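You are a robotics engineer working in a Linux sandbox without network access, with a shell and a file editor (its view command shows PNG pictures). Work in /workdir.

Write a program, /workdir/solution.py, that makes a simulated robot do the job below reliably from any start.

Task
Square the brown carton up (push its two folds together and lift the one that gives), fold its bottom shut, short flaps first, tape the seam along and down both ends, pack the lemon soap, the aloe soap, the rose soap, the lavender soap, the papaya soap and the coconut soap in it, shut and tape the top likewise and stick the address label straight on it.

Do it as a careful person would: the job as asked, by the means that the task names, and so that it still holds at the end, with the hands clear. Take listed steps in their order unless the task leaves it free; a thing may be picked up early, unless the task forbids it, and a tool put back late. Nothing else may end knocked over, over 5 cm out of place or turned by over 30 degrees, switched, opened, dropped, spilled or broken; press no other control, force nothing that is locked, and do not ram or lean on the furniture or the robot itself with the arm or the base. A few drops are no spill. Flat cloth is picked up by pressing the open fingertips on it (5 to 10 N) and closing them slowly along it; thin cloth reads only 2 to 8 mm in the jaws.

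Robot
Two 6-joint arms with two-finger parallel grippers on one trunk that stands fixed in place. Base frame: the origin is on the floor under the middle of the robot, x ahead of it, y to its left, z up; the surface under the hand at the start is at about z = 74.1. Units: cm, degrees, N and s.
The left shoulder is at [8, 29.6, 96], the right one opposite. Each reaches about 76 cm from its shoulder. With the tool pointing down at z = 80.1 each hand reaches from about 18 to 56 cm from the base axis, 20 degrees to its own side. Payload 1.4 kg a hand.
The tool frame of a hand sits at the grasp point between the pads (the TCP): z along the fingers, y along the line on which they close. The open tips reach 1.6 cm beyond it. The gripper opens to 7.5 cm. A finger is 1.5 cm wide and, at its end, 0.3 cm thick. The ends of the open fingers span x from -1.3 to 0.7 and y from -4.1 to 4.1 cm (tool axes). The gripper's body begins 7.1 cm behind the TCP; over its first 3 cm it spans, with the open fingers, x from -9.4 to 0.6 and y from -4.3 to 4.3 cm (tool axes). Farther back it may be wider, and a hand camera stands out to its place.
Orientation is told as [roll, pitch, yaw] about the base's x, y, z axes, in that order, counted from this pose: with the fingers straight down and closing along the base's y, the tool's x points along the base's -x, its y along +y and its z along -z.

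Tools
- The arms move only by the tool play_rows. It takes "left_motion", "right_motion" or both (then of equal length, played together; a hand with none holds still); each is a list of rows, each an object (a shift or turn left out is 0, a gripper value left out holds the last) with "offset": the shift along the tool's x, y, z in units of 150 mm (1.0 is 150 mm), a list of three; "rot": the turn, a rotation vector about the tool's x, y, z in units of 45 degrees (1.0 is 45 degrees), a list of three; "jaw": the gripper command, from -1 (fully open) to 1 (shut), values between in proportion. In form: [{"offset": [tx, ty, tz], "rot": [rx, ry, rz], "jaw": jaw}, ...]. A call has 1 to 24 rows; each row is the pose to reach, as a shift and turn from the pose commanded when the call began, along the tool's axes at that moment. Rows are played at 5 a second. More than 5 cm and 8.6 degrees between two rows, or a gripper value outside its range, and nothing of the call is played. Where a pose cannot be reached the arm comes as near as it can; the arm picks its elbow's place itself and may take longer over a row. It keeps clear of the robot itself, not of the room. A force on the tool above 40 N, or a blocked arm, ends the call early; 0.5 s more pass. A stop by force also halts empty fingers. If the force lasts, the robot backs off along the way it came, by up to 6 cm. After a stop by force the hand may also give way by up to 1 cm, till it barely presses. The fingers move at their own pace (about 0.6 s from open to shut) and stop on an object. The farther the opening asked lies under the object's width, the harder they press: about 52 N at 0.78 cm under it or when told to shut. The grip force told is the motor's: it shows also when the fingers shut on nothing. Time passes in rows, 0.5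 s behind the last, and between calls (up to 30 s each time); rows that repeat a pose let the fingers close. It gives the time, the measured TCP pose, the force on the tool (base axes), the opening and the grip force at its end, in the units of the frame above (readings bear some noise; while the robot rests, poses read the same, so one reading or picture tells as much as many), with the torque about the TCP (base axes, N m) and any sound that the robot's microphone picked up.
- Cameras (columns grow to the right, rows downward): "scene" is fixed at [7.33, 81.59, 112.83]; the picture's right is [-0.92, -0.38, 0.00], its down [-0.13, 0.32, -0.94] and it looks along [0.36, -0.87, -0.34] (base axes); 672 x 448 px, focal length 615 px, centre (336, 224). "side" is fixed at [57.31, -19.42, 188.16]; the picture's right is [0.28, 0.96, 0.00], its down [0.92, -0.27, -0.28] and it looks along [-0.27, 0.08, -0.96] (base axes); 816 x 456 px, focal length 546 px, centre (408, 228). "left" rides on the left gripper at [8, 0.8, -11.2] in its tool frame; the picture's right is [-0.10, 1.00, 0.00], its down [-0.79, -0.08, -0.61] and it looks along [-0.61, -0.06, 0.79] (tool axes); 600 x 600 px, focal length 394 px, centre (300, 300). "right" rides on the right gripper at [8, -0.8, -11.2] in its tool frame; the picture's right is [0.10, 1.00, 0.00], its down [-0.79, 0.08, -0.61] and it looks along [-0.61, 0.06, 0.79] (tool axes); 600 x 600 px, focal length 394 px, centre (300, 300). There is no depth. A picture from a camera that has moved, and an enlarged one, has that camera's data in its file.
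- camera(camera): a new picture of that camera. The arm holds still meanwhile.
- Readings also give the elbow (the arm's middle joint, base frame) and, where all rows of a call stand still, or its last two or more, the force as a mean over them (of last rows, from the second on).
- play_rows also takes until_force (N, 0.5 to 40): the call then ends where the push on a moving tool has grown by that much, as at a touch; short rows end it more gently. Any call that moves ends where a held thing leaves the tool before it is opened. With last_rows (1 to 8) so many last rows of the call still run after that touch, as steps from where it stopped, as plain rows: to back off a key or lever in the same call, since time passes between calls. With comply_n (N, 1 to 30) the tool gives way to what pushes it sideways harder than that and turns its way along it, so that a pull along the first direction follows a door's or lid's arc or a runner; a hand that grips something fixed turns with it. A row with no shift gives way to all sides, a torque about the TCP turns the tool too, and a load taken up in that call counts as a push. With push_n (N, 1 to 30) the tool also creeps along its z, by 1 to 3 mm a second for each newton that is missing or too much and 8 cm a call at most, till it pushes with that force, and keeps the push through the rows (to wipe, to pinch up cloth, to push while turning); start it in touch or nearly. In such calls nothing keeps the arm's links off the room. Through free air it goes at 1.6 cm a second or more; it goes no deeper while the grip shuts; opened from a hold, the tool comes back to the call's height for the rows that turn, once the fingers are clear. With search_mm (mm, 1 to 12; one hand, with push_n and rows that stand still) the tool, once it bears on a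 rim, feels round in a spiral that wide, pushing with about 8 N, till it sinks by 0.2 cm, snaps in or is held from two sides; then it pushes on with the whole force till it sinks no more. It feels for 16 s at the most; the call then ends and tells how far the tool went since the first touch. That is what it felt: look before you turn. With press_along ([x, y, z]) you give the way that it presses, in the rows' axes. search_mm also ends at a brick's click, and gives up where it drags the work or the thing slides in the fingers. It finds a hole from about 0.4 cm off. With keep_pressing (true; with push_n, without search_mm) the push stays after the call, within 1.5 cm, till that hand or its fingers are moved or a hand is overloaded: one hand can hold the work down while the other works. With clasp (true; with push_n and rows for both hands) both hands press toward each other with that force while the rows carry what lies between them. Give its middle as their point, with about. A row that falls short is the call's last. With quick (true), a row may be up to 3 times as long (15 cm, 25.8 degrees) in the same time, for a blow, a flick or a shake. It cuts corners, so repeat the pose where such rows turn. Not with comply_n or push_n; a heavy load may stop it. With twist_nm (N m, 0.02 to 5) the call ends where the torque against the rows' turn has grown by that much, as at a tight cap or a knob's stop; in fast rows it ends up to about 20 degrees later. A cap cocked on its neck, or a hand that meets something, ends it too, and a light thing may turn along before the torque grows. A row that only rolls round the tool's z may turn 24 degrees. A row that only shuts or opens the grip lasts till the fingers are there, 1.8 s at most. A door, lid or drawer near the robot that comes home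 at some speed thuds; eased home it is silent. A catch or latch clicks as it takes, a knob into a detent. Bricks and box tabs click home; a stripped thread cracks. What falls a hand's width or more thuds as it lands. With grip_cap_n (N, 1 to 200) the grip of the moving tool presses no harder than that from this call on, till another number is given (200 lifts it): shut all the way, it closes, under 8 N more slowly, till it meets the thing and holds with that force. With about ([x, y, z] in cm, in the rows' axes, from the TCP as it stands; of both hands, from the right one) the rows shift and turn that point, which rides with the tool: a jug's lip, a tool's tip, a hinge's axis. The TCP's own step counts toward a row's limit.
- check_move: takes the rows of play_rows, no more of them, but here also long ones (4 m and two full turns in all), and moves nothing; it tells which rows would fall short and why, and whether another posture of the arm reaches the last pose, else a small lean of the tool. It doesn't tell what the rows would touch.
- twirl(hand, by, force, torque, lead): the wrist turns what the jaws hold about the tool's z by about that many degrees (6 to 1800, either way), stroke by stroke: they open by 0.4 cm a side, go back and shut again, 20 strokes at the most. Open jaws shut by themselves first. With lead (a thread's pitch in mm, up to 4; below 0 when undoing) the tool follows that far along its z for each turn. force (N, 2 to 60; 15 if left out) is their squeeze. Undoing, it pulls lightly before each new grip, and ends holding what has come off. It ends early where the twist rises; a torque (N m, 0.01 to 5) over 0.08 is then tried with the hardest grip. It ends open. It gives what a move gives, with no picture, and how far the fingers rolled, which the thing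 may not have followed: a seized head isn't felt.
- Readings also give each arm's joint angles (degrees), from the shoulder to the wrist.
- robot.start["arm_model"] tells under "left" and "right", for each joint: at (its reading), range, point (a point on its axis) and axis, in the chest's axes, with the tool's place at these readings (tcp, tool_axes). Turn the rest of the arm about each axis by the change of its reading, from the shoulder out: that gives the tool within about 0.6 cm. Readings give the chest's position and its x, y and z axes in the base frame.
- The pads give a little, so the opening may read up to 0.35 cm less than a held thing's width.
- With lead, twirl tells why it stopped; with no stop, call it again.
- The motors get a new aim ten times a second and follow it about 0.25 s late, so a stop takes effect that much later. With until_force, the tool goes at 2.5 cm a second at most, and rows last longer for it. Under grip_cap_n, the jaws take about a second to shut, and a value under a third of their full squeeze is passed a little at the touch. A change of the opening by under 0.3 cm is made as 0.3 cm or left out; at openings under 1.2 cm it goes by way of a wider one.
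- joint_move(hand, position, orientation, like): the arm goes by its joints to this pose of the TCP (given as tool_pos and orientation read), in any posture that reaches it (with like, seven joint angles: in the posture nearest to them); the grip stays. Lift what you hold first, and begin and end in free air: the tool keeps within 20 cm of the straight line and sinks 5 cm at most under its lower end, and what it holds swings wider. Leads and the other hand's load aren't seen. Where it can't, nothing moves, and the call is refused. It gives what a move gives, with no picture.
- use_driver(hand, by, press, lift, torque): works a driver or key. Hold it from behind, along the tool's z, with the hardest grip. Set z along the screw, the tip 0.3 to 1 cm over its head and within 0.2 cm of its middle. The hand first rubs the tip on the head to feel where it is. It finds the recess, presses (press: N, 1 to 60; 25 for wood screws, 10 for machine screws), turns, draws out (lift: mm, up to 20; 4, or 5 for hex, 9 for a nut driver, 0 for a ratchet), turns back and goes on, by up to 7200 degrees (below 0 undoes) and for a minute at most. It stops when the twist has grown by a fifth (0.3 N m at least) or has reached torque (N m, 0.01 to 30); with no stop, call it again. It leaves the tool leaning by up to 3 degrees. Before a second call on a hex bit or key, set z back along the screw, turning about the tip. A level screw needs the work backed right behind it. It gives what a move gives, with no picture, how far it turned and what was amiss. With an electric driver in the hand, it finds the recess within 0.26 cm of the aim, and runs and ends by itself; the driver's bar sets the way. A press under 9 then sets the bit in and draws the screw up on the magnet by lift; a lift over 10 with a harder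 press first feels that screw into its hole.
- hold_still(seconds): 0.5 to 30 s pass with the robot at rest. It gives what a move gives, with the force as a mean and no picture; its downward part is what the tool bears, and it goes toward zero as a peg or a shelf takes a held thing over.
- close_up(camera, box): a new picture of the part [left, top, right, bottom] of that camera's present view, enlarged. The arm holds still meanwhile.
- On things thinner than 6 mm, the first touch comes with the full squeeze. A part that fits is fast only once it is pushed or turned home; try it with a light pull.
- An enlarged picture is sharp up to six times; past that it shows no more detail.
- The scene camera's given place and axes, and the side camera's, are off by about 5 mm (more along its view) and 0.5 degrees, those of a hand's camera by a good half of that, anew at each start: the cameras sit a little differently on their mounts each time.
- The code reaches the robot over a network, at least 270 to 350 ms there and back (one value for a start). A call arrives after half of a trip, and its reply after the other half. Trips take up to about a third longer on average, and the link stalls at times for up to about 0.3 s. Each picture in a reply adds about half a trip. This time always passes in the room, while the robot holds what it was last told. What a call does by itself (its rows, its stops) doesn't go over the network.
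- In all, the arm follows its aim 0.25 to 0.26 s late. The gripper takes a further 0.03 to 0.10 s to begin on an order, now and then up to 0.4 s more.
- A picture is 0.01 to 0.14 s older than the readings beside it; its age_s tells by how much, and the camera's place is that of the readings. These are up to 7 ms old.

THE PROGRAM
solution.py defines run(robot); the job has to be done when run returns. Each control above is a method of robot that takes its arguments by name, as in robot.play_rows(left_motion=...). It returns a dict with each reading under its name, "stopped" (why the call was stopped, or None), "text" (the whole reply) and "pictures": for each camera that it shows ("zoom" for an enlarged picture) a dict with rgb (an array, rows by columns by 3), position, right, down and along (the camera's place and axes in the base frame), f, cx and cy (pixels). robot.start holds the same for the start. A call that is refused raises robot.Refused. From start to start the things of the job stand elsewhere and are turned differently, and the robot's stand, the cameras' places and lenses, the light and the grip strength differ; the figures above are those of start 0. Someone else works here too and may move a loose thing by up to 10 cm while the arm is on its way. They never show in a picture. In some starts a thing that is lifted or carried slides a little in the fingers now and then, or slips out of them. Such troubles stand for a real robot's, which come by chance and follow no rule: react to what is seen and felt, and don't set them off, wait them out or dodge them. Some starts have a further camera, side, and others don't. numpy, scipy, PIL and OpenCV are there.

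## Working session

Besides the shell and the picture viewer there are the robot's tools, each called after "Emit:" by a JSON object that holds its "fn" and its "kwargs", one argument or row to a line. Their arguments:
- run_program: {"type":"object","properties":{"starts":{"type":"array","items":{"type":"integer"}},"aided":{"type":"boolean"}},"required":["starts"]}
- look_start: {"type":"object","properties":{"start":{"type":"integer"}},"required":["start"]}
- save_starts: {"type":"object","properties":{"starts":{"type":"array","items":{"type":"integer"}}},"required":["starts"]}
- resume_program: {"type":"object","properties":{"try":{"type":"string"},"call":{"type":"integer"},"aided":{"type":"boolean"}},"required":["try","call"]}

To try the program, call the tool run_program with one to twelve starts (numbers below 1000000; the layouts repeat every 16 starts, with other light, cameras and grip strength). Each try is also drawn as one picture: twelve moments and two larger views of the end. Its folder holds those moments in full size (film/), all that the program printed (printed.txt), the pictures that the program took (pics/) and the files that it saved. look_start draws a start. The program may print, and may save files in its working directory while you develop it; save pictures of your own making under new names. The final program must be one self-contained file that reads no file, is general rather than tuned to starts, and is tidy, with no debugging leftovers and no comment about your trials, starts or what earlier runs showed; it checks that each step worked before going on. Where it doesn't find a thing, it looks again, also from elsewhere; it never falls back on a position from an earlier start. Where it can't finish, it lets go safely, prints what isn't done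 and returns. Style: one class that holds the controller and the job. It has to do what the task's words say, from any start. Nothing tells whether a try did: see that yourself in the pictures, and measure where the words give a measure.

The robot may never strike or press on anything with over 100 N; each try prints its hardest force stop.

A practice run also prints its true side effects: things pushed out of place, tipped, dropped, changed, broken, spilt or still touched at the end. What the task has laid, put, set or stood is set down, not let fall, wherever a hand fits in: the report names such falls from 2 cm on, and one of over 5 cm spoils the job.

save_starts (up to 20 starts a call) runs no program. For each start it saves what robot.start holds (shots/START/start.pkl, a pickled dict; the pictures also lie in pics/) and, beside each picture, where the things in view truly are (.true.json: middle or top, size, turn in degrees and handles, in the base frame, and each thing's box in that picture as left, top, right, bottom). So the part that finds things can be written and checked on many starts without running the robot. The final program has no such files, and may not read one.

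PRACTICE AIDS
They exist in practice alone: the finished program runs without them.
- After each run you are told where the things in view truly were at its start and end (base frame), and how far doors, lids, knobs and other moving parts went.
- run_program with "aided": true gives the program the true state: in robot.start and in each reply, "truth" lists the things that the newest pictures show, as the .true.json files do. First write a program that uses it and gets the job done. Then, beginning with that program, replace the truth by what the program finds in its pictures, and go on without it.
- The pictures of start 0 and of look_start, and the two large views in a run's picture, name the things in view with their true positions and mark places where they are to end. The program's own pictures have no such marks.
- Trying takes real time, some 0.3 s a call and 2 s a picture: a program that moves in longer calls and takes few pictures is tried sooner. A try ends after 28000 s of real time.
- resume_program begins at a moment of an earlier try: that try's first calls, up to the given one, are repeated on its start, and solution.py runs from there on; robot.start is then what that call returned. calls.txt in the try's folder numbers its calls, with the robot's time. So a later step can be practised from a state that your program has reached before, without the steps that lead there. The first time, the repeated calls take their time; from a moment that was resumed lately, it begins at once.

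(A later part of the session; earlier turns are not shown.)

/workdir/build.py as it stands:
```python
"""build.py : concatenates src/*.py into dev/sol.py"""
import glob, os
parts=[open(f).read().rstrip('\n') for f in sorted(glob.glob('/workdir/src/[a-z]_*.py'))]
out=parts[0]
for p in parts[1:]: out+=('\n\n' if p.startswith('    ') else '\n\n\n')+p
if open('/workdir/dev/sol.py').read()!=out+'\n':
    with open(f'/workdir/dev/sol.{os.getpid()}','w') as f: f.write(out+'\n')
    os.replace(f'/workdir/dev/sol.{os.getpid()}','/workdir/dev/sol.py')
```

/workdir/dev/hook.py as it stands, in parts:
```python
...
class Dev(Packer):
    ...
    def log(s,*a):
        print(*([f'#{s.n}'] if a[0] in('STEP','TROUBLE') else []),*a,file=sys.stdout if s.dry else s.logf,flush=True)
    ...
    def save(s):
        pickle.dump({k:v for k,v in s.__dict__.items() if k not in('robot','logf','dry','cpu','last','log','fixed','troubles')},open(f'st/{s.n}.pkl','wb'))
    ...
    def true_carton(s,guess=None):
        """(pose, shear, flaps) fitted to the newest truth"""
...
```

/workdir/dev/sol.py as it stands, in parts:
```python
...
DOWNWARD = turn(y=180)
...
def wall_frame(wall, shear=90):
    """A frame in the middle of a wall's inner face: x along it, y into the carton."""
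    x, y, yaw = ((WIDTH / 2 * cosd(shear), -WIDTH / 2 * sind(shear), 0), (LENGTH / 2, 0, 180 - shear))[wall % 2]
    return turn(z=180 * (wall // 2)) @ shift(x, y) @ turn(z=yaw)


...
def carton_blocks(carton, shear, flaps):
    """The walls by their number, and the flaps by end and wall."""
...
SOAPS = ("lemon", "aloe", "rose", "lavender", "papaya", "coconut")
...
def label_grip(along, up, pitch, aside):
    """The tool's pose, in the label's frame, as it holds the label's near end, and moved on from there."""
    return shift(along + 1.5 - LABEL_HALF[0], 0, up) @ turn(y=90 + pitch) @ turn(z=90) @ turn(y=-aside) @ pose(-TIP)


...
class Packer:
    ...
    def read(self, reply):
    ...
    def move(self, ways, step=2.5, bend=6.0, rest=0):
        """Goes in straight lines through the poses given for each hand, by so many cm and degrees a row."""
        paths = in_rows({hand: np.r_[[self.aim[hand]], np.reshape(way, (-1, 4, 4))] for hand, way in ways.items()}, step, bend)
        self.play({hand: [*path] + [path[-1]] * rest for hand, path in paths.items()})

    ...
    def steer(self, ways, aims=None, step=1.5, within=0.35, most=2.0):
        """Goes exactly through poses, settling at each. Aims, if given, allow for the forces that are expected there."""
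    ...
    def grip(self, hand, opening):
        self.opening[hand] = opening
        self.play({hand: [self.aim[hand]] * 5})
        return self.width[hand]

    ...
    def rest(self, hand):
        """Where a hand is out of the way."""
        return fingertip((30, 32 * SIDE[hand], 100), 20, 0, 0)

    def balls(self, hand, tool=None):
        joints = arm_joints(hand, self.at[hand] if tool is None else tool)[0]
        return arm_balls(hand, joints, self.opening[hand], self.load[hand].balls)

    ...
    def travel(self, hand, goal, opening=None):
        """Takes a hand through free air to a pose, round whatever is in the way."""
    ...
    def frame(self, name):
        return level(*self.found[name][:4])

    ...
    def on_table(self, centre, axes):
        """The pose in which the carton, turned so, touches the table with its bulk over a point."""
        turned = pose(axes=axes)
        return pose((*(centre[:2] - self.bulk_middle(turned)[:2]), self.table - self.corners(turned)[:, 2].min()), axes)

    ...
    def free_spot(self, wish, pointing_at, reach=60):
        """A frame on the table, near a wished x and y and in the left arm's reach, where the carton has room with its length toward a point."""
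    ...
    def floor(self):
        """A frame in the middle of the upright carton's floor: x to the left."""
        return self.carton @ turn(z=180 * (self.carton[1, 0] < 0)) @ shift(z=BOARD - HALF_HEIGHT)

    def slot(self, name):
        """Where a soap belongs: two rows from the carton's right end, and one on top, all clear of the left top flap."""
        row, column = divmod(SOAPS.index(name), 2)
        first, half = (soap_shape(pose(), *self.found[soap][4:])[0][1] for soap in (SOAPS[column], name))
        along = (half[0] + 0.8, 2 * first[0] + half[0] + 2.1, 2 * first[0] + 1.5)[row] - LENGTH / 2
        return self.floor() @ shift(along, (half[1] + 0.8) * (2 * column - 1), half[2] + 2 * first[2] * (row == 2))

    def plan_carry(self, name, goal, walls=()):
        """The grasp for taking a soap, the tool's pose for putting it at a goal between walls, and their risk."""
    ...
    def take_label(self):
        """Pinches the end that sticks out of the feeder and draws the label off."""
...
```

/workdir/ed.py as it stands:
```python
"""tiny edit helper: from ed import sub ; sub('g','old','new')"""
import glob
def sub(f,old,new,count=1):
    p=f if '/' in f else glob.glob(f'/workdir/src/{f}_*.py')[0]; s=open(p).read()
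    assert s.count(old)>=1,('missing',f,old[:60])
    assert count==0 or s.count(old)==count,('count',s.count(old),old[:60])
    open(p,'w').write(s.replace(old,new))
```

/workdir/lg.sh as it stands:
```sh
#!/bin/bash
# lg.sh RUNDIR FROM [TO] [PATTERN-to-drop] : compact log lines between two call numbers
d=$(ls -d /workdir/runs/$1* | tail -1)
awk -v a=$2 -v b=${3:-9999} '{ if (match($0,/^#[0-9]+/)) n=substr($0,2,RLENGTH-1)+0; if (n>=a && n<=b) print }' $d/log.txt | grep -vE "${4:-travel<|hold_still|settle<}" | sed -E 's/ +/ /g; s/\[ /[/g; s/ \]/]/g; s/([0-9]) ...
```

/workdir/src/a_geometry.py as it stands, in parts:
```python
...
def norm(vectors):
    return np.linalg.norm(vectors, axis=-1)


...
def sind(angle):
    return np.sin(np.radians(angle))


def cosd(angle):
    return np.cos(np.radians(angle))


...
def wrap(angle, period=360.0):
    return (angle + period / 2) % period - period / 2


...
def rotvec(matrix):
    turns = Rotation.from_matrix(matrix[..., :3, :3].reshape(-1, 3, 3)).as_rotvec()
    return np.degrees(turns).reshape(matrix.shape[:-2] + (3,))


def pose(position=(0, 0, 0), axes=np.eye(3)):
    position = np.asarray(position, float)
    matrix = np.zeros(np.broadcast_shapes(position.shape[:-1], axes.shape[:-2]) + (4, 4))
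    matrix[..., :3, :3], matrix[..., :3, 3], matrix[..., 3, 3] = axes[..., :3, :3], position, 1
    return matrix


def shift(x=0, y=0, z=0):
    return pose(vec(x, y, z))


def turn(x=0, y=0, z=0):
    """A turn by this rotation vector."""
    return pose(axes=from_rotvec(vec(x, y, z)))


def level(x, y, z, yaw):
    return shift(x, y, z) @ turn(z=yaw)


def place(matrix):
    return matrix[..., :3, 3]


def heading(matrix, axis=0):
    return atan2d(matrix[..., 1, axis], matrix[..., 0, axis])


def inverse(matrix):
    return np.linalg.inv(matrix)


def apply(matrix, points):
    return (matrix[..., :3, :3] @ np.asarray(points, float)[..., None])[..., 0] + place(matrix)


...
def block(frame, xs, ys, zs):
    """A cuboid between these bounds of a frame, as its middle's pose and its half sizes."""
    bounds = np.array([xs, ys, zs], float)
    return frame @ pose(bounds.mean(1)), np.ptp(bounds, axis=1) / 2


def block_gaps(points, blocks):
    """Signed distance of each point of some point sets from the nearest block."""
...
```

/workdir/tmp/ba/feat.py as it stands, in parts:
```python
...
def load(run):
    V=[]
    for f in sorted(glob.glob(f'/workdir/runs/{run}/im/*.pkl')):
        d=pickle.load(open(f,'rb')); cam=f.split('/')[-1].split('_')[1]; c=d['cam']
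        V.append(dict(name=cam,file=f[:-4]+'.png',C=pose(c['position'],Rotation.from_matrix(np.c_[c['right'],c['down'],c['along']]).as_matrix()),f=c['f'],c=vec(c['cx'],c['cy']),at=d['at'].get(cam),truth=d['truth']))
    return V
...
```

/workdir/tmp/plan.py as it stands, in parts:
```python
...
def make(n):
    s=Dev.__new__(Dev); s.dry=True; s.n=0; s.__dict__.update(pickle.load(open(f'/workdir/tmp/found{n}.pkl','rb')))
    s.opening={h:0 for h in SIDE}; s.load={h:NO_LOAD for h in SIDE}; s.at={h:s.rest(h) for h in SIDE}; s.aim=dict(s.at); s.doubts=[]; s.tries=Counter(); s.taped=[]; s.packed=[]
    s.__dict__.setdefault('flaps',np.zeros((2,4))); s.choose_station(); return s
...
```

Emit:
{"fn": "resume_program", "kwargs": {
  "try": "075_start44",
  "call": 61,
  "aided": true
}}

```text
start 44: the program crashed; ended at 93 s after 1 calls; force stops 0; side effects: none; picture: runs/078_start44/film.png
truly, at the start (base frame, cm): brown carton middle [36.4, 8.6, 75.2], turned -91.0 degrees; lemon soap middle [29.6, 29.0, 77.5], turned -9.0 degrees; brown carton inside top [31.9, 8.7, 83.4], turned -91.0 degrees; aloe soap middle [39.1, 27.4, 77.5], turned -9.0 degrees; rose soap middle [31.4, 39.8, 77.5], turned -9.0 degrees; lavender soap middle [40.9, 38.3, 77.5], turned -9.0 degrees; papaya soap middle [33.2, 50.7, 77.5], turned -9.0 degrees; coconut soap middle [42.7, 49.1, 77.5], turned -9.0 degrees; address label middle [39.1, -42.4, 83.7], turned -91.0 degrees; brown carton back bottom flap middle [26.9, -7.2, 76.2], turned to 0.0 degrees (shut 90.0, open 0.0); brown carton back wall middle [36.0, -7.4, 76.2], turned to 178.0 degrees (shut 90.0, open 0.0); brown carton front bottom flap middle [27.3, 8.8, 75.2], turned to 0.0 degrees (shut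 90.0, open 0.0); brown carton right bottom flap middle [27.2, -10.2, 75.5], turned to -0.0 degrees (shut 90.0, open 0.0); brown carton left bottom flap middle [27.7, 11.8, 75.9], turned to 0.0 degrees (shut 90.0, open 0.0); brown carton right wall middle [35.9, -10.4, 75.5], turned to 2.0 degrees (shut 90.0, open 0.0); soap board middle [36.0, 38.4, 75.6], turned -9.0 degrees
truly, at the end (base frame, cm): brown carton middle [36.4, 8.6, 75.2], turned -91.0 degrees; lemon soap middle [29.6, 29.0, 77.5], turned -9.0 degrees; brown carton inside top [31.9, 8.7, 83.4], turned -91.0 degrees; aloe soap middle [39.1, 27.4, 77.5], turned -9.0 degrees; rose soap middle [31.4, 39.8, 77.5], turned -9.0 degrees; lavender soap middle [40.9, 38.3, 77.5], turned -9.0 degrees; papaya soap middle [33.2, 50.7, 77.5], turned -9.0 degrees; coconut soap middle [42.7, 49.1, 77.5], turned -9.0 degrees; address label middle [39.1, -42.4, 83.7], turned -91.0 degrees; soap board middle [36.0, 38.4, 75.6], turned -9.0 degrees; brown carton left bottom flap middle [27.7, 11.8, 75.9], turned to 0.0 degrees (shut 90.0, open 0.0); brown carton left wall middle [36.5, 11.6, 75.9], turned to 2.0 degrees (shut 90.0, open 0.0); label feeder middle [41.7, -42.5, 79.9], turned -91.0 degrees; brown carton front bottom flap middle [27.3, 8.8, 75.2], turned to 0.0 degrees (shut 90.0, open 0.0); brown carton left top flap middle [45.2, 11.4, 75.9], turned to 0.0 degrees (shut 90.0, open 0.0); packing tool board middle [37.8, -36.0, 75.6], turned -91.0 degrees
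truly, parts that move: brown carton back bottom flap turns from 90 (shut) to 0 (open) degrees: 0 at the start, 0 to 0 on the way, 0 at the end; brown carton back wall turns from 90 (shut) to 0 (open) degrees: 178 at the start, 178 to 178 on the way, 178 at the end; brown carton front bottom flap turns from 90 (shut) to 0 (open) degrees: 0 at the start, 0 to 0 on the way, 0 at the end; brown carton right bottom flap turns from 90 (shut) to 0 (open) degrees: -0 at the start, -0 to -0 on the way, -0 at the end; brown carton left bottom flap turns from 90 (shut) to 0 (open) degrees: 0 at the start, 0 to 0 on the way, 0 at the end; brown carton right wall turns from 90 (shut) to 0 (open) degrees: 2 at the start, 2 to 2 on the way, 2 at the end; brown carton left wall turns from 90 (shut) to 0 (open) degrees: 2 at the start, 2 to 2 on the way, 2 at the end; brown carton back top flap turns from 90 (shut) to 0 (open) degrees: 0 at the start, 0 to 0 on the way, 0 at the end
=super().call(name,**kw); s.n+=1; s.last=r
    ~~~~~~^^
  File "/workdir/dev/hook.py", line 31, in save
    pickle.dump({k:v for k,v in s.__dict__.items() if k not in('robot','logf','dry','cpu','last','log','fixed','troubles')},open(f'st/{s.n}.pkl','wb'))
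    ~~~~~~~~~~~^^^^^^^^^^^^^^^^^^^^^^^^^^^^^^^^^^^^^^^^^^^^^^^^^^^^^^^^^^^^^^^^^^^^^^^^^^^^^^^^^^^^^^^^^^^^^^^^^^^^^^^^^^^^^^^^^^^^^^^^^^^^^^^^^^^^^^^^
AttributeError: Can't get local object 'run.<locals>.<lambda>'

During handling of the above exception, another exception occurred:

Traceback (most recent call last):
  File "solution.py", line 5, in run
    exp.run(robot)
    ~~~~~~~^^^^^^^
  File "/workdir/dev/exp.py", line 4, in run
    s.travel("left",s.rest("left")); c=s.carton; s.label_place=lambda: level(39.3,-5.1,s.table+10.9,134)@shift(3,3.6); s.take_label(); s.log(s.truth["address label"]); s.shot("side",place(s.at["right"]),12)
                                                                                                                       ~~~~~~~~~~~~^^
  File "/workdir/dev/sol.py", line 1751, in take_label
    self.travel("right", self.viewpoint("right", place(self.frame("label")), 24, (-20, 0)), 3.5)
    ~~~~~~~~~~~^^^^^^^^^^^^^^^^^^^^^^^^^^^^^^^^^^^^^^^^^^^^^^^^^^^^^^^^^^^^^^^^^^^^^^^^^^^^^^^^^
  File "/workdir/dev/sol.py", line 934, in travel
    self.play({hand: [*tools[ends + 1], goal]})
    ~~~~~~~~~^^^^^^^^^^^^^^^^^^^^^^^^^^^^^^^^^^
  File "/workdir/dev/hook.py", line 53, in play
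    finally: s.played(paths)
             ~~~~~~~~^^^^^^^
  File "/workdir/dev/hook.py", line 60, in played
    s.log(re.sub(r'\[ +','[',re.sub(r' +',' ',o)),re.sub('heard:.*','',s.extra(r)),s.heard[len(s.heard0):].replace('heard:',';')); s.save()
                                                                                                                                   ~~~~~~^^
  File "/workdir/dev/hook.py", line 31, in save
    pickle.dump({k:v for k,v in s.__dict__.items() if k not in('robot','logf','dry','cpu','last','log','fixed','troubles')},open(f'st/{s.n}.pkl','wb'))
    ~~~~~~~~~~~^^^^^^^^^^^^^^^^^^^^^^^^^^^^^^^^^^^^^^^^^^^^^^^^^^^^^^^^^^^^^^^^^^^^^^^^^^^^^^^^^^^^^^^^^^^^^^^^^^^^^^^^^^^^^^^^^^^^^^^^^^^^^^^^^^^^^^^^
AttributeError: Can't get local object 'run.<locals>.<lambda>'
```

```bash
cd /workdir && cat > dev/exp.py <<'EOF'
from hook import *
class E(Dev):
    def label_place(s): return level(39.3,-5.1,s.table+10.9,134)@shift(3,3.6)
def run(robot):
    s=E(robot,('075_start44',61))
    s.travel("left",s.rest("left")); s.take_label(); s.log(s.truth["address label"]); s.log(inverse(s.at['right'])@np.r_[s.truth["address label"]['centre']+s.gauge,1])
EOF
cat > tmp/k7.py <<'EOF'
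from plan import *
for n in (569,637):
    s=Dev.__new__(Dev); s.__dict__.update(pickle.load(open(f'/workdir/runs/075_start40/st/{n}.pkl','rb')))
    F=inverse(s.floor()); T=s.at['left']; c,r,_=s.balls('left'); L=s.load['left']
    soap=F@T@inverse(L.grasp); print('soap top',place(soap),rotvec(soap),'tool',place(F@T),rotvec(F@T@DOWNWARD@turn(z=180)))
    for nm in SOAPS[:2]:
        t=s.truth[nm+' soap']; b=(level(*(t['centre']+s.gauge),t['yaw']),np.array(t['size'])/2); g=block_gaps(c,[b])-r
        print(nm,apply(F,place(b[0])),t['size'],t['tilt'],round(t['yaw']-heading(s.floor())),'gap',round(g[:39].min(),1),g[:39].argmin())
    for k,b in carton_blocks(s.carton,s.shear,s.flaps).items():
        g=(block_gaps(c,[b])-r)[:39]
        if g.min()<1: print(k,round(g.min(),1),g.argmin(),apply(F,c[g.argmin()]))
s.__dict__.update(pickle.load(open(f'/workdir/runs/075_start40/st/900.pkl','rb')))
for nm in SOAPS: t=s.truth[nm+' soap']; print(nm,apply(inverse(s.floor()),t['centre']+s.gauge),t['tilt'],end=' | ')
EOF
cd tmp; python3 k7.py
```

```text
soap top [ 3.1 -3.2  5.3] [  3.2  16.3 179.2] tool [ 0.6 -3.3  5.2] [-7.1  0.6  0. ]
lemon [-5.2 -3.1  1.4] [5.1, 7.9, 2.8] 0 -270 gap 1.0 13
aloe [-5.7  3.4  1.4] [5.1, 7.9, 2.8] 0 -269 gap 4.0 13
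(1, 1) -0.1 38 [ 9.7 -1.8 17.3]
soap top [ 2.9 -3.2  4.8] [ 14.7   2.3 178.7] tool [ 0.3 -3.   5.2] [-7.8 -0.5  0.5]
lemon [-5.3 -3.2  1.4] [5.1, 7.9, 2.8] 0 -270 gap 0.9 13
aloe [-5.7  3.4  1.4] [5.1, 7.9, 2.8] 0 -269 gap 3.7 13
(1, 1) 0.4 38 [ 9.  -1.2 17.5]
lemon [-5.3 -3.4  1.4] 0 | aloe [-5.6  3.4  1.4] 0 | rose [ 2.7 -3.3  1.4] 5 | lavender [2.6 3.5 1.4] 5 | papaya [-1.8 -3.7  4.2] 0 | coconut [-1.9  2.9  4.2] 0 | 
```

Emit:
{"fn": "resume_program", "kwargs": {
  "try": "075_start44",
  "call": 61,
  "aided": true
}}

```text
start 44: the program crashed; ended at 110 s after 10 calls; force stops 1, the hardest at 49 N; side effects: pc label is still touched; picture: runs/079_start44/film.png
truly, at the start (base frame, cm): brown carton middle [36.4, 8.6, 75.2], turned -91.0 degrees; lemon soap middle [29.6, 29.0, 77.5], turned -9.0 degrees; brown carton inside top [31.9, 8.7, 83.4], turned -91.0 degrees; aloe soap middle [39.1, 27.4, 77.5], turned -9.0 degrees; rose soap middle [31.4, 39.8, 77.5], turned -9.0 degrees; lavender soap middle [40.9, 38.3, 77.5], turned -9.0 degrees; papaya soap middle [33.2, 50.7, 77.5], turned -9.0 degrees; coconut soap middle [42.7, 49.1, 77.5], turned -9.0 degrees; address label middle [39.1, -42.4, 83.7], turned -91.0 degrees; brown carton back bottom flap middle [26.9, -7.2, 76.2], turned to 0.0 degrees (shut 90.0, open 0.0); brown carton back wall middle [36.0, -7.4, 76.2], turned to 178.0 degrees (shut 90.0, open 0.0); brown carton front bottom flap middle [27.3, 8.8, 75.2], turned to 0.0 degrees (shut 90.0, open 0.0); brown carton right bottom flap middle [27.2, -10.2, 75.5], turned to -0.0 degrees (shut 90.0, open 0.0); brown carton left bottom flap middle [27.7, 11.8, 75.9], turned to 0.0 degrees (shut 90.0, open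 0.0); brown carton right wall middle [35.9, -10.4, 75.5], turned to 2.0 degrees (shut 90.0, open 0.0); soap board middle [36.0, 38.4, 75.6], turned -9.0 degrees
truly, at the end (base frame, cm): lemon soap middle [29.6, 29.0, 77.5], turned -9.0 degrees; brown carton inside top [31.9, 8.7, 83.4], turned -91.0 degrees; aloe soap middle [39.1, 27.4, 77.5], turned -9.0 degrees; rose soap middle [31.4, 39.8, 77.5], turned -9.0 degrees; lavender soap middle [40.9, 38.3, 77.5], turned -9.0 degrees; papaya soap middle [33.2, 50.7, 77.5], turned -9.0 degrees; coconut soap middle [42.7, 49.1, 77.5], turned -9.0 degrees; address label middle [40.7, -42.7, 85.2], turned -90.0 degrees; label feeder middle [41.7, -42.5, 79.9], turned -91.0 degrees; packing tool board middle [37.8, -36.0, 75.6], turned -91.0 degrees; red tape gun middle [37.8, -28.4, 79.1], turned -1.0 degrees; soap board middle [36.0, 38.4, 75.6], turned -9.0 degrees; brown carton left bottom flap middle [27.7, 11.8, 75.9], turned to 0.0 degrees (shut 90.0, open 0.0); brown carton right wall middle [35.9, -10.4, 75.5], turned to 2.0 degrees (shut 90.0, open 0.0); brown carton left wall middle [36.5, 11.6, 75.9], turned to 2.0 degrees (shut 90.0, open 0.0); brown carton right bottom flap middle [27.2, -10.2, 75.5], turned to -0.0 degrees (shut 90.0, open 0.0)
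truly, parts that move: brown carton back bottom flap turns from 90 (shut) to 0 (open) degrees: 0 at the start, 0 to 0 on the way, 0 at the end; brown carton back wall turns from 90 (shut) to 0 (open) degrees: 178 at the start, 178 to 178 on the way, 178 at the end; brown carton front bottom flap turns from 90 (shut) to 0 (open) degrees: 0 at the start, 0 to 0 on the way, 0 at the end; brown carton right bottom flap turns from 90 (shut) to 0 (open) degrees: -0 at the start, -0 to -0 on the way, -0 at the end; brown carton left bottom flap turns from 90 (shut) to 0 (open) degrees: 0 at the start, 0 to 0 on the way, 0 at the end; brown carton right wall turns from 90 (shut) to 0 (open) degrees: 2 at the start, 2 to 2 on the way, 2 at the end; brown carton left wall turns from 90 (shut) to 0 (open) degrees: 2 at the start, 2 to 2 on the way, 2 at the end; brown carton left top flap turns from 90 (shut) to 0 (open) degrees: 0 at the start, 0 to 0 on the way, 0 at the end
Traceback (most recent call last):
  File "solution.py", line 5, in run
    exp.run(robot)
    ~~~~~~~^^^^^^^
  File "/workdir/dev/exp.py", line 6, in run
    s.travel("left",s.rest("left")); s.take_label(); s.log(s.truth["address label"]); s.log(inverse(s.at['right'])@np.r_[s.truth["address label"]['centre']+s.gauge,1])
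                                     ~~~~~~~~~~~~^^
  File "/workdir/dev/sol.py", line 1758, in take_label
    self.grip("right", 0)
    ~~~~~~~~~^^^^^^^^^^^^
  File "/workdir/dev/sol.py", line 807, in grip
    self.play({hand: [self.aim[hand]] * 5})
    ~~~~~~~~~^^^^^^^^^^^^^^^^^^^^^^^^^^^^^^
  File "/workdir/dev/hook.py", line 52, in play
    try: super().play(paths)
         ~~~~~~~~~~~~^^^^^^^
  File "/workdir/dev/sol.py", line 760, in play
    raise RuntimeError(reply["stopped"] or "a pose is out of reach")
RuntimeError: stopped in row 1 (right hand): the force on the tool passed its limit at 49 N (the readings are from after the stop); the commanded pose is now the measured one
```

```bash
cd /workdir && ./lg.sh 079 0 999 xx; python3 -c "
from PIL import Image
im=Image.open('runs/079_start44/film.png'); im.crop((0,600,1280,1000)).resize((960,300)).save('tmp/m.png')"
```

```text
#62 t93 travel |L [29.1 32.1 101.6] e[-0.1 0.1 0.2] F[1 0 1] w0.0 
#63 t95 travel<take_label |R [33.8 -38.6 93.1] e[0 -0.3 0.3] F[0 -1 1] w3.5 
#64 SEEK label [39 -42.4 83.8 -1.4] q1.00 err[0.1 0.2 0.2] -0.4
label [55 22] 3.9
#66 t104 travel<take_label |R [30.3 -41.5 85.3] e[0.2 -0.2 0.3] F[0 0 0] w3.5 
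#67 t105 steer<take_label |R [30.3 -41.5 85.2] e[0.2 -0.2 0.3] F[0 0 1] w3.5 
#68 t106 settle<steer |R [30 -41.1 84.7] e[0.2 0 0.1] F[1 0 0] w3.5 
#69 t108 steer<take_label |R [33.5 -41 84.4] e[-0.4 0.2 -0.3] F[-1 1 0] w3.5 
#70 t109 settle<steer |R [34 -41.3 84.9] e[-0.4 0.3 -0.3] F[-1 2 -1] w3.5 
#71 t110 grip<take_label |R [35.2 -41.9 87] e[0.8 -0.3 1.8] F[-7 2 6] w0.0 stopped in row 1 (right hand): the force on the tool passed its limit at 49 N (the readings are from after the stop); the com
```

View /workdir/tmp/m.png

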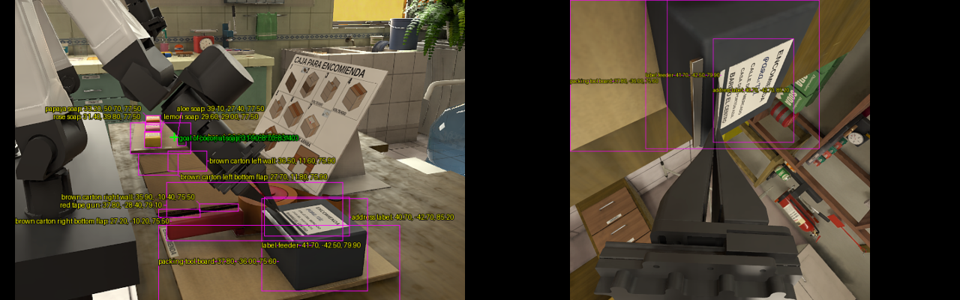

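```bash
cd /workdir && cat > tmp/e1.py <<'EOF'
import sys; sys.path.insert(0,'/workdir')
from ed import sub
sub('l','''            return self.frame("label") @ label_grip(vec(-4, 0, -3, -7, -7), vec(0, 0, 1, 5, 12), pitch + vec(0, 0, 0, 5, 10), aside)
''','''            bent = 2.3 * vec(0, 0, 1, 1, 0, 0)
            return self.frame("label") @ label_grip(vec(-4, 0, 0, -3, -7, -7) + bent * (1 - cosd(pitch)),
                                                    vec(0, 0, 0, 0.5, 5, 12) + bent * sind(pitch), pitch + vec(0, 0, 0, 0, 5, 10), aside)
''')
sub('l','''        self.grip("right", 0)
        self.move({"right": tools[2:]}, step=0.6)
''','''        self.grip("right", 1.6)
        self.move({"right": tools[2] @ inverse(tools[1]) @ self.aim["right"]}, step=0.5)
        self.grip("right", 0)
        self.move({"right": tools[3:]}, step=0.6)
''')
sub('l','Pinches the end that sticks out of the feeder and draws the label off.','Bends up the end that sticks out of the feeder, pinches it and draws the label off.')
EOF
python3 tmp/e1.py; cat > tmp/k7.py <<'EOF'
from plan import *
for run in sys.argv[1:]:
  L=open(f'/workdir/runs/{run}/log.txt').read()
  for n in map(int,re.findall(r'#(\d+) t\d+ grip<pack',L)):
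    s=Dev.__new__(Dev); s.__dict__.update(pickle.load(open(f'/workdir/runs/{run}/st/{n-1}.pkl','rb'))); e=pickle.load(open(f'/workdir/runs/{run}/st/{n+2}.pkl','rb'))
    load=[l for l in (pickle.load(open(f'/workdir/runs/{run}/st/{n-k}.pkl','rb'))['load']['left'] for k in (2,3,4)) if l.name][0]; nm=load.name
    F=inverse(s.floor()); T=s.at['left']; soap=F@T@inverse(load.grasp); t=e['truth'][nm+' soap']; C=place(F@pose(s.gauge)@s.true_carton()[0])
    print(nm[:5],'slot',place(F@s.slot(nm)),'believed',apply(soap,(0,0,-1.5)),'true',apply(F,t['centre']+s.gauge),'tilt',t['tilt'],'yaw',round(wrap(t['yaw']+90-heading(s.floor()),180)),'tool',place(F@T),rotvec(F@T@DOWNWARD@turn(z=180))[:2].round(),'F',s.force['left'].round(),'C',C[:2])
EOF
cd tmp; python3 k7.py 075_start40 072_start21 073_start21 | sed -E 's/ +/ /g; s/\[ /[/g'
```

```text
lemon slot [-6.4 -3.3 1.5] believed [-6.3 -3.5 1.9] true [-6. -3.3 1.4] tilt 0 yaw 0 tool [-3.8 -3.3 3. ] [-9. 17.] F [-1. 2. -1.] C [0.1 0. ]
aloe slot [-6.3 3.3 1.6] believed [-6.4 3.3 1.9] true [-6.2 3.3 1.4] tilt 0 yaw -1 tool [-3.7 3.1 3. ] [10. 15.] F [-1. 1. -1.] C [0.2 0.1]
rose slot [2.6 -3.3 1.5] believed [2.6 -3.3 3.3] true [2.8 -3.3 1.4] tilt 4 yaw 0 tool [0.2 -3. 5.3] [-8. 2.] F [-0. 2. 5.] C [0.2 0.1]
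laven slot [2.7 3.3 1.5] believed [2.4 3.2 3.5] true [2.5 3.5 1.4] tilt 5 yaw 1 tool [5.1 3. 5.6] [9. -11.] F [1. -1. 2.] C [0.1 0.1]
papay slot [-1.8 -3.3 4.6] believed [-1.8 -3.3 5.5] true [-1.8 -3.6 4.2] tilt 0 yaw 0 tool [-1. -3.1 6.6] [-11. 1.] F [-2. 2. -1.] C [0.1 0.1]
cocon slot [-1.8 3.3 4.6] believed [-1.7 3.4 5.2] true [-1.9 3.1 4.2] tilt 0 yaw 2 tool [-0.9 3.1 6.3] [11. 1.] F [-2. 2. -2.] C [0. 0.1]Traceback (most recent call last):
  File "/workdir/tmp/k7.py", line 6, in <module>
    load=[l for l in (pickle.load(open(f'/workdir/runs/{run}/st/{n-k}.pkl','rb'))['load']['left'] for k in (2,3,4)) if l.name][0]; nm=load.name
                                                                                                                       ^^^^^^
AttributeError: 'tuple' object has no attribute 'name'
```

Emit:
{"fn": "resume_program", "kwargs": {
  "try": "075_start44",
  "call": 61,
  "aided": true
}}

```text
start 44: the program crashed; ended at 113 s after 12 calls; force stops 0; side effects: pc label is still touched; picture: runs/080_start44/film.png
truly, at the start (base frame, cm): brown carton middle [36.4, 8.6, 75.2], turned -91.0 degrees; lemon soap middle [29.6, 29.0, 77.5], turned -9.0 degrees; brown carton inside top [31.9, 8.7, 83.4], turned -91.0 degrees; aloe soap middle [39.1, 27.4, 77.5], turned -9.0 degrees; rose soap middle [31.4, 39.8, 77.5], turned -9.0 degrees; lavender soap middle [40.9, 38.3, 77.5], turned -9.0 degrees; papaya soap middle [33.2, 50.7, 77.5], turned -9.0 degrees; coconut soap middle [42.7, 49.1, 77.5], turned -9.0 degrees; address label middle [39.1, -42.4, 83.7], turned -91.0 degrees; brown carton back bottom flap middle [26.9, -7.2, 76.2], turned to 0.0 degrees (shut 90.0, open 0.0); brown carton back wall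 middle [36.0, -7.4, 76.2], turned to 178.0 degrees (shut 90.0, open 0.0); brown carton front bottom flap middle [27.3, 8.8, 75.2], turned to 0.0 degrees (shut 90.0, open 0.0); brown carton right bottom flap middle [27.2, -10.2, 75.5], turned to -0.0 degrees (shut 90.0, open 0.0); brown carton left bottom flap middle [27.7, 11.8, 75.9], turned to 0.0 degrees (shut 90.0, open 0.0); brown carton right wall middle [35.9, -10.4, 75.5], turned to 2.0 degrees (shut 90.0, open 0.0); soap board middle [36.0, 38.4, 75.6], turned -9.0 degrees
truly, at the end (base frame, cm): lemon soap middle [29.6, 29.0, 77.5], turned -9.0 degrees; brown carton inside top [31.9, 8.7, 83.4], turned -91.0 degrees; aloe soap middle [39.1, 27.4, 77.5], turned -9.0 degrees; rose soap middle [31.4, 39.8, 77.5], turned -9.0 degrees; lavender soap middle [40.9, 38.3, 77.5], turned -9.0 degrees; papaya soap middle [33.2, 50.7, 77.5], turned -9.0 degrees; coconut soap middle [42.7, 49.1, 77.5], turned -9.0 degrees; address label middle [39.3, -42.4, 84.4], turned -91.0 degrees; label feeder middle [41.7, -42.5, 79.9], turned -91.0 degrees; packing tool board middle [37.8, -36.0, 75.6], turned -91.0 degrees; red tape gun middle [37.8, -28.4, 79.1], turned -1.0 degrees; soap board middle [36.0, 38.4, 75.6], turned -9.0 degrees; brown carton right wall middle [35.9, -10.4, 75.5], turned to 2.0 degrees (shut 90.0, open 0.0); brown carton left bottom flap middle [27.7, 11.8, 75.9], turned to 0.0 degrees (shut 90.0, open 0.0); brown carton right bottom flap middle [27.2, -10.2, 75.5], turned to -0.0 degrees (shut 90.0, open 0.0); brown carton left wall middle [36.5, 11.6, 75.9], turned to 2.0 degrees (shut 90.0, open 0.0)
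truly, parts that move: brown carton back bottom flap turns from 90 (shut) to 0 (open) degrees: 0 at the start, 0 to 0 on the way, 0 at the end; brown carton back wall turns from 90 (shut) to 0 (open) degrees: 178 at the start, 178 to 178 on the way, 178 at the end; brown carton front bottom flap turns from 90 (shut) to 0 (open) degrees: 0 at the start, 0 to 0 on the way, 0 at the end; brown carton right bottom flap turns from 90 (shut) to 0 (open) degrees: -0 at the start, -0 to -0 on the way, -0 at the end; brown carton left bottom flap turns from 90 (shut) to 0 (open) degrees: 0 at the start, 0 to 0 on the way, 0 at the end; brown carton right wall turns from 90 (shut) to 0 (open) degrees: 2 at the start, 2 to 2 on the way, 2 at the end; brown carton left wall turns from 90 (shut) to 0 (open) degrees: 2 at the start, 2 to 2 on the way, 2 at the end; brown carton left top flap turns from 90 (shut) to 0 (open) degrees: 0 at the start, 0 to 0 on the way, 0 at the end
Traceback (most recent call last):
  File "solution.py", line 5, in run
    exp.run(robot)
    ~~~~~~~^^^^^^^
  File "/workdir/dev/exp.py", line 6, in run
    s.travel("left",s.rest("left")); s.take_label(); s.log(s.truth["address label"]); s.log(inverse(s.at['right'])@np.r_[s.truth["address label"]['centre']+s.gauge,1])
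                                     ~~~~~~~~~~~~^^
  File "/workdir/dev/sol.py", line 1761, in take_label
    self.move({"right": tools[2] @ inverse(tools[1]) @ self.aim["right"]}, step=0.5)
    ~~~~~~~~~^^^^^^^^^^^^^^^^^^^^^^^^^^^^^^^^^^^^^^^^^^^^^^^^^^^^^^^^^^^^^^^^^^^^^^^
  File "/workdir/dev/sol.py", line 768, in move
    self.play({hand: [*path] + [path[-1]] * rest for hand, path in paths.items()})
    ~~~~~~~~~^^^^^^^^^^^^^^^^^^^^^^^^^^^^^^^^^^^^^^^^^^^^^^^^^^^^^^^^^^^^^^^^^^^^^
  File "/workdir/dev/hook.py", line 52, in play
    try: super().play(paths)
         ~~~~~~~~~~~~^^^^^^^
  File "/workdir/dev/sol.py", line 760, in play
    raise RuntimeError(reply["stopped"] or "a pose is out of reach")
RuntimeError: stopped in row 5 (right hand): the held thing left the tool; the commanded pose is now the measured one
```

```bash
cd /workdir && cat > tmp/e1.py <<'EOF'
import sys; sys.path.insert(0,'/workdir')
from ed import sub
sub('l','''            bent = 2.3 * vec(0, 0, 1, 1, 0, 0)
            return self.frame("label") @ label_grip(vec(-4, 0, 0, -3, -7, -7) + bent * (1 - cosd(pitch)),
                                                    vec(0, 0, 0, 0.5, 5, 12) + bent * sind(pitch), pitch + vec(0, 0, 0, 0, 5, 10), aside)
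''','''            along = vec(-4.5, 0, 0, -3, -7, -7) + 2.3 * (1 - cosd(pitch))
            up = vec(0, 0, 0, 0.5, 5, 12) + 2.3 * sind(pitch) * vec(0, 0, 1, 1, 0, 0)
            return self.frame("label") @ label_grip(along, up, pitch + vec(0, 0, 0, 0, 5, 10), aside)
''')
sub('l','''        self.steer({"right": tools[:2]}, step=1)
        self.grip("right", 1.6)
        self.move({"right": tools[2] @ inverse(tools[1]) @ self.aim["right"]}, step=0.5)
''','''        self.steer({"right": tools[:3]}, step=1)
''')
EOF
python3 tmp/e1.py; cat > tmp/k8.py <<'EOF'
from plan import *
s=make(9); s.shear=90; s.flaps[BOTTOM]=90; s.log=lambda *a: print('  ',a[1][:4],a[2][[0,1,2,4,5]].round(1),a[3],end='')
keep={k:v for k,v in s.furniture.items() if k in SOAPS}; s.furniture=keep
for rad in (43.5,40,37,34):
    spot=level(6+rad*cosd(-48),30+rad*sind(-48),s.table,132); s.carton=s.on_table(place(spot),spot); floor=s.floor(); print('\n',rad,end='')
    walls = [block(floor @ wall_frame(wall), (-15, 15), (-9, 0), (0, 2 * HALF_HEIGHT + FLAP - 0.5)) for wall in range(4)]
    for x in (-5.7,3.3,4):
        s.plan_carry('rose',floor@shift(x,-3.3,1.5),walls)
print()
for n in range(16):
    s=make(n); print(n,*[round(norm(place(s.free_spot(w,(6,30),r))[:2]-(6,30)),1) for w,r in (((35,-3),43.5),((33,3),39))],end=' | ')
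EOF
cd tmp; python3 k8.py
```

```text
 43.5   rose [-1.8 13.6  1.4  1.2 -8.3] 3.5   rose [  2.4 -17.    4.1  14.2  -7.5] 11.7   rose [ -2.4   0.4  -9.7 -15.   -7.6] 14.8
 40   rose [-1.6 14.1 -1.5  2.2 -7.7] 3.5   rose [  2.4 -11.5  -4.5   9.7  -7.5] 12.2   rose [ -2.4   0.5  -9.5 -15.   -7.6] 14.8
 37   rose [-1.6 14.9 -0.8  1.5 -7.9] 3.5   rose [ 2.4  6.1  5.2 -6.4 -6.7] 14.8   rose [ -2.4   0.5 -11.1 -15.   -7.8] 14.8
 34   rose [-1.7 13.4  1.1  2.1 -7.8] 3.5   rose [  2.4 -16.4   3.6  13.8  -7.9] 11.7   rose [  2.4 -19.9   6.9  15.   -7.3] 14.0
0 43.9 38.2 | 1 43.7 39.4 | 2 43.5 38.2 | 3 43.8 39.5 | 4 43.5 38.2 | 5 43.7 39.4 | 6 43.7 39.5 | 7 43.5 39.0 | 8 43.7 39.2 | 9 43.5 38.1 | 10 43.5 38.2 | 11 43.5 39.1 | 12 43.5 38.2 | 13 43.5 38.6 | 14 43.6 39.1 | 15 43.8 39.4 | 
```

Emit:
{"fn": "resume_program", "kwargs": {
  "try": "075_start44",
  "call": 61,
  "aided": true
}}

```text
start 44: the program crashed; ended at 108 s after 8 calls; force stops 1, the hardest at 49 N; side effects: pc label is still touched; picture: runs/081_start44/film.png
truly, at the start (base frame, cm): brown carton middle [36.4, 8.6, 75.2], turned -91.0 degrees; lemon soap middle [29.6, 29.0, 77.5], turned -9.0 degrees; brown carton inside top [31.9, 8.7, 83.4], turned -91.0 degrees; aloe soap middle [39.1, 27.4, 77.5], turned -9.0 degrees; rose soap middle [31.4, 39.8, 77.5], turned -9.0 degrees; lavender soap middle [40.9, 38.3, 77.5], turned -9.0 degrees; papaya soap middle [33.2, 50.7, 77.5], turned -9.0 degrees; coconut soap middle [42.7, 49.1, 77.5], turned -9.0 degrees; address label middle [39.1, -42.4, 83.7], turned -91.0 degrees; brown carton back bottom flap middle [26.9, -7.2, 76.2], turned to 0.0 degrees (shut 90.0, open 0.0); brown carton back wall middle [36.0, -7.4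, 76.2], turned to 178.0 degrees (shut 90.0, open 0.0); brown carton front bottom flap middle [27.3, 8.8, 75.2], turned to 0.0 degrees (shut 90.0, open 0.0); brown carton right bottom flap middle [27.2, -10.2, 75.5], turned to -0.0 degrees (shut 90.0, open 0.0); brown carton left bottom flap middle [27.7, 11.8, 75.9], turned to 0.0 degrees (shut 90.0, open 0.0); brown carton right wall middle [35.9, -10.4, 75.5], turned to 2.0 degrees (shut 90.0, open 0.0); soap board middle [36.0, 38.4, 75.6], turned -9.0 degrees
truly, at the end (base frame, cm): lemon soap middle [29.6, 29.0, 77.5], turned -9.0 degrees; brown carton inside top [31.9, 8.7, 83.4], turned -91.0 degrees; aloe soap middle [39.1, 27.4, 77.5], turned -9.0 degrees; rose soap middle [31.4, 39.8, 77.5], turned -9.0 degrees; lavender soap middle [40.9, 38.3, 77.5], turned -9.0 degrees; papaya soap middle [33.2, 50.7, 77.5], turned -9.0 degrees; coconut soap middle [42.7, 49.1, 77.5], turned -9.0 degrees; address label middle [39.2, -42.4, 83.7], turned -91.0 degrees; packing tool board middle [37.8, -36.0, 75.6], turned -91.0 degrees; label feeder middle [41.8, -42.5, 79.9], turned -91.0 degrees; red tape gun middle [37.8, -28.4, 79.1], turned -1.0 degrees; soap board middle [36.0, 38.4, 75.6], turned -9.0 degrees; brown carton right wall middle [35.9, -10.4, 75.5], turned to 2.0 degrees (shut 90.0, open 0.0); brown carton right bottom flap middle [27.2, -10.2, 75.5], turned to -0.0 degrees (shut 90.0, open 0.0); brown carton left bottom flap middle [27.7, 11.8, 75.9], turned to 0.0 degrees (shut 90.0, open 0.0); brown carton left wall middle [36.5, 11.6, 75.9], turned to 2.0 degrees (shut 90.0, open 0.0)
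truly, parts that move: brown carton back bottom flap turns from 90 (shut) to 0 (open) degrees: 0 at the start, 0 to 0 on the way, 0 at the end; brown carton back wall turns from 90 (shut) to 0 (open) degrees: 178 at the start, 178 to 178 on the way, 178 at the end; brown carton front bottom flap turns from 90 (shut) to 0 (open) degrees: 0 at the start, 0 to 0 on the way, 0 at the end; brown carton right bottom flap turns from 90 (shut) to 0 (open) degrees: -0 at the start, -0 to -0 on the way, -0 at the end; brown carton left bottom flap turns from 90 (shut) to 0 (open) degrees: 0 at the start, 0 to 0 on the way, 0 at the end; brown carton right wall turns from 90 (shut) to 0 (open) degrees: 2 at the start, 2 to 2 on the way, 2 at the end; brown carton left wall turns from 90 (shut) to 0 (open) degrees: 2 at the start, 2 to 2 on the way, 2 at the end; brown carton left top flap turns from 90 (shut) to 0 (open) degrees: 0 at the start, 0 to 0 on the way, 0 at the end
Traceback (most recent call last):
  File "solution.py", line 5, in run
    exp.run(robot)
    ~~~~~~~^^^^^^^
  File "/workdir/dev/exp.py", line 6, in run
    s.travel("left",s.rest("left")); s.take_label(); s.log(s.truth["address label"]); s.log(inverse(s.at['right'])@np.r_[s.truth["address label"]['centre']+s.gauge,1])
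                                     ~~~~~~~~~~~~^^
  File "/workdir/dev/sol.py", line 1759, in take_label
    self.steer({"right": tools[:3]}, step=1)
    ~~~~~~~~~~^^^^^^^^^^^^^^^^^^^^^^^^^^^^^^
  File "/workdir/dev/sol.py", line 787, in steer
    self.move({hand: slack[hand] @ way[index] for hand, way in aims.items()}, step=step)
    ~~~~~~~~~^^^^^^^^^^^^^^^^^^^^^^^^^^^^^^^^^^^^^^^^^^^^^^^^^^^^^^^^^^^^^^^^^^^^^^^^^^^
  File "/workdir/dev/sol.py", line 768, in move
    self.play({hand: [*path] + [path[-1]] * rest for hand, path in paths.items()})
    ~~~~~~~~~^^^^^^^^^^^^^^^^^^^^^^^^^^^^^^^^^^^^^^^^^^^^^^^^^^^^^^^^^^^^^^^^^^^^^
  File "/workdir/dev/hook.py", line 52, in play
    try: super().play(paths)
         ~~~~~~~~~~~~^^^^^^^
  File "/workdir/dev/sol.py", line 760, in play
    raise RuntimeError(reply["stopped"] or "a pose is out of reach")
RuntimeError: stopped in row 5 (right hand): the force on the tool passed its limit at 49 N (the readings are from after the stop); the commanded pose is now the measured one
```

```bash
cd /workdir && ./lg.sh 081 66 999 xx | cut -c1-110; cat > tmp/e1.py <<'EOF'
import sys; sys.path.insert(0,'/workdir')
from ed import sub
sub('l','''            along = vec(-4.5, 0, 0, -3, -7, -7) + 2.3 * (1 - cosd(pitch))
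            up = vec(0, 0, 0, 0.5, 5, 12) + 2.3 * sind(pitch) * vec(0, 0, 1, 1, 0, 0)
            return self.frame("label") @ label_grip(along, up, pitch + vec(0, 0, 0, 0, 5, 10), aside)
''','''            along = vec(-4, -2, 0, 0, -3, -7, -7) + 2.3 * (1 - cosd(pitch)) * vec(0, 0, 0.8, 1, 1, 1, 1)
            up = vec(0.6, 0.3, 0.2, 0, 0.5, 5, 12) + 2.3 * sind(pitch) * vec(0, 0, 0, 1, 1, 0, 0)
            return self.frame("label") @ label_grip(along, up, pitch + vec(0, 0, 0, 0, 0, 5, 10), aside)
''')
sub('l','tools[:3]}, step=1)','tools[:4]}, step=0.6)')
sub('l','tools[3:]}','tools[4:]}')
EOF
python3 tmp/e1.py; python3 - <<'EOF'
import json,glob
for n in (2,3,9,12,14):
    for f in glob.glob(f'/workdir/shots/{n}/pics/*.true.json')+glob.glob(f'/workdir/shots/{n}/*.true.json'):
        T=json.load(open(f)); T=T if isinstance(T,list) else T.get('things',T)
        d={t['name']:t for t in T}
        if 'label feeder' in d and 'address label' in d: print(n,d['label feeder']['centre'],d['label feeder']['size'],d['address label']['centre'],d['address label']['size']); break
EOF
```

```text
#66 t104 travel<take_label |R [30.8 -41.6 85.4] e[0.3 -0.3 0.5] F[0 1 1] w3.5 
#67 t105 steer<take_label |R [30.6 -41.5 85.3] e[0.2 -0.2 0.4] F[0 1 1] w3.5 
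#68 t106 settle<steer |R [30.4 -41.3 84.9] e[0.1 -0.2 0.4] F[0 0 1] w3.5 
#69 t108 steer<take_label |R [31 -40.8 84.2] e[0.8 0.2 -0.3] F[-7 2 9] w3.5 stopped in row 5 (right hand): the
```

Emit:
{"fn": "resume_program", "kwargs": {
  "try": "075_start44",
  "call": 61,
  "aided": true
}}

```text
start 44: the program crashed; ended at 123 s after 17 calls; force stops 0; side effects: pc label is still touched; picture: runs/082_start44/film.png
truly, at the start (base frame, cm): brown carton middle [36.4, 8.6, 75.2], turned -91.0 degrees; lemon soap middle [29.6, 29.0, 77.5], turned -9.0 degrees; brown carton inside top [31.9, 8.7, 83.4], turned -91.0 degrees; aloe soap middle [39.1, 27.4, 77.5], turned -9.0 degrees; rose soap middle [31.4, 39.8, 77.5], turned -9.0 degrees; lavender soap middle [40.9, 38.3, 77.5], turned -9.0 degrees; papaya soap middle [33.2, 50.7, 77.5], turned -9.0 degrees; coconut soap middle [42.7, 49.1, 77.5], turned -9.0 degrees; address label middle [39.1, -42.4, 83.7], turned -91.0 degrees; brown carton back bottom flap middle [26.9, -7.2, 76.2], turned to 0.0 degrees (shut 90.0, open 0.0); brown carton back wall middle [36.0, -7.4, 76.2], turned to 178.0 degrees (shut 90.0, open 0.0); brown carton front bottom flap middle [27.3, 8.8, 75.2], turned to 0.0 degrees (shut 90.0, open 0.0); brown carton right bottom flap middle [27.2, -10.2, 75.5], turned to -0.0 degrees (shut 90.0, open 0.0); brown carton left bottom flap middle [27.7, 11.8, 75.9], turned to 0.0 degrees (shut 90.0, open 0.0); brown carton right wall middle [35.9, -10.4, 75.5], turned to 2.0 degrees (shut 90.0, open 0.0); soap board middle [36.0, 38.4, 75.6], turned -9.0 degrees
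truly, at the end (base frame, cm): lemon soap middle [29.6, 29.0, 77.5], turned -9.0 degrees; brown carton inside top [31.9, 8.7, 83.4], turned -91.0 degrees; aloe soap middle [39.1, 27.4, 77.5], turned -9.0 degrees; rose soap middle [31.4, 39.8, 77.5], turned -9.0 degrees; lavender soap middle [40.9, 38.3, 77.5], turned -9.0 degrees; papaya soap middle [33.2, 50.7, 77.5], turned -9.0 degrees; coconut soap middle [42.7, 49.1, 77.5], turned -9.0 degrees; address label middle [30.1, -42.1, 91.7], turned -91.0 degrees; label feeder middle [41.7, -42.4, 79.9], turned -92.0 degrees; packing tool board middle [37.8, -36.0, 75.6], turned -91.0 degrees; red tape gun middle [37.8, -28.4, 79.1], turned -1.0 degrees; soap board middle [36.0, 38.4, 75.6], turned -9.0 degrees; brown carton left bottom flap middle [27.7, 11.8, 75.9], turned to 0.0 degrees (shut 90.0, open 0.0); brown carton left wall middle [36.5, 11.6, 75.9], turned to 2.0 degrees (shut 90.0, open 0.0); brown carton front bottom flap middle [27.3, 8.8, 75.2], turned to 0.0 degrees (shut 90.0, open 0.0); brown carton left top flap middle [45.2, 11.4, 75.9], turned to 0.0 degrees (shut 90.0, open 0.0)
truly, parts that move: brown carton back bottom flap turns from 90 (shut) to 0 (open) degrees: 0 at the start, 0 to 0 on the way, 0 at the end; brown carton back wall turns from 90 (shut) to 0 (open) degrees: 178 at the start, 178 to 178 on the way, 178 at the end; brown carton front bottom flap turns from 90 (shut) to 0 (open) degrees: 0 at the start, 0 to 0 on the way, 0 at the end; brown carton right bottom flap turns from 90 (shut) to 0 (open) degrees: -0 at the start, -0 to -0 on the way, -0 at the end; brown carton left bottom flap turns from 90 (shut) to 0 (open) degrees: 0 at the start, 0 to 0 on the way, 0 at the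 end; brown carton right wall turns from 90 (shut) to 0 (open) degrees: 2 at the start, 2 to 2 on the way, 2 at the end; brown carton left wall turns from 90 (shut) to 0 (open) degrees: 2 at the start, 2 to 2 on the way, 2 at the end; brown carton left top flap turns from 90 (shut) to 0 (open) degrees: 0 at the start, 0 to 0 on the way, 0 at the end
Traceback (most recent call last):
  File "solution.py", line 5, in run
    exp.run(robot)
    ~~~~~~~^^^^^^^
  File "/workdir/dev/exp.py", line 6, in run
    s.travel("left",s.rest("left")); s.take_label(); s.log(s.truth["address label"]); s.log(inverse(s.at['right'])@np.r_[s.truth["address label"]['centre']+s.gauge,1])
                                                                                      ~~~~~^^^^^^^^^^^^^^^^^^^^^^^^^^^^^^^^^^^^^^^^^^^^^^^^^^^^^^^^^^^^^^^^^^^^^^^^^^^^
  File "/workdir/dev/hook.py", line 23, in log
    print(*([f'#{s.n}'] if a[0] in('STEP','TROUBLE') else []),*a,file=sys.stdout if s.dry else s.logf,flush=True)
                           ^^^^^^^^^^^^^^^^^^^^^^^^^
ValueError: The truth value of an array with more than one element is ambiguous. Use a.any() or a.all()
```

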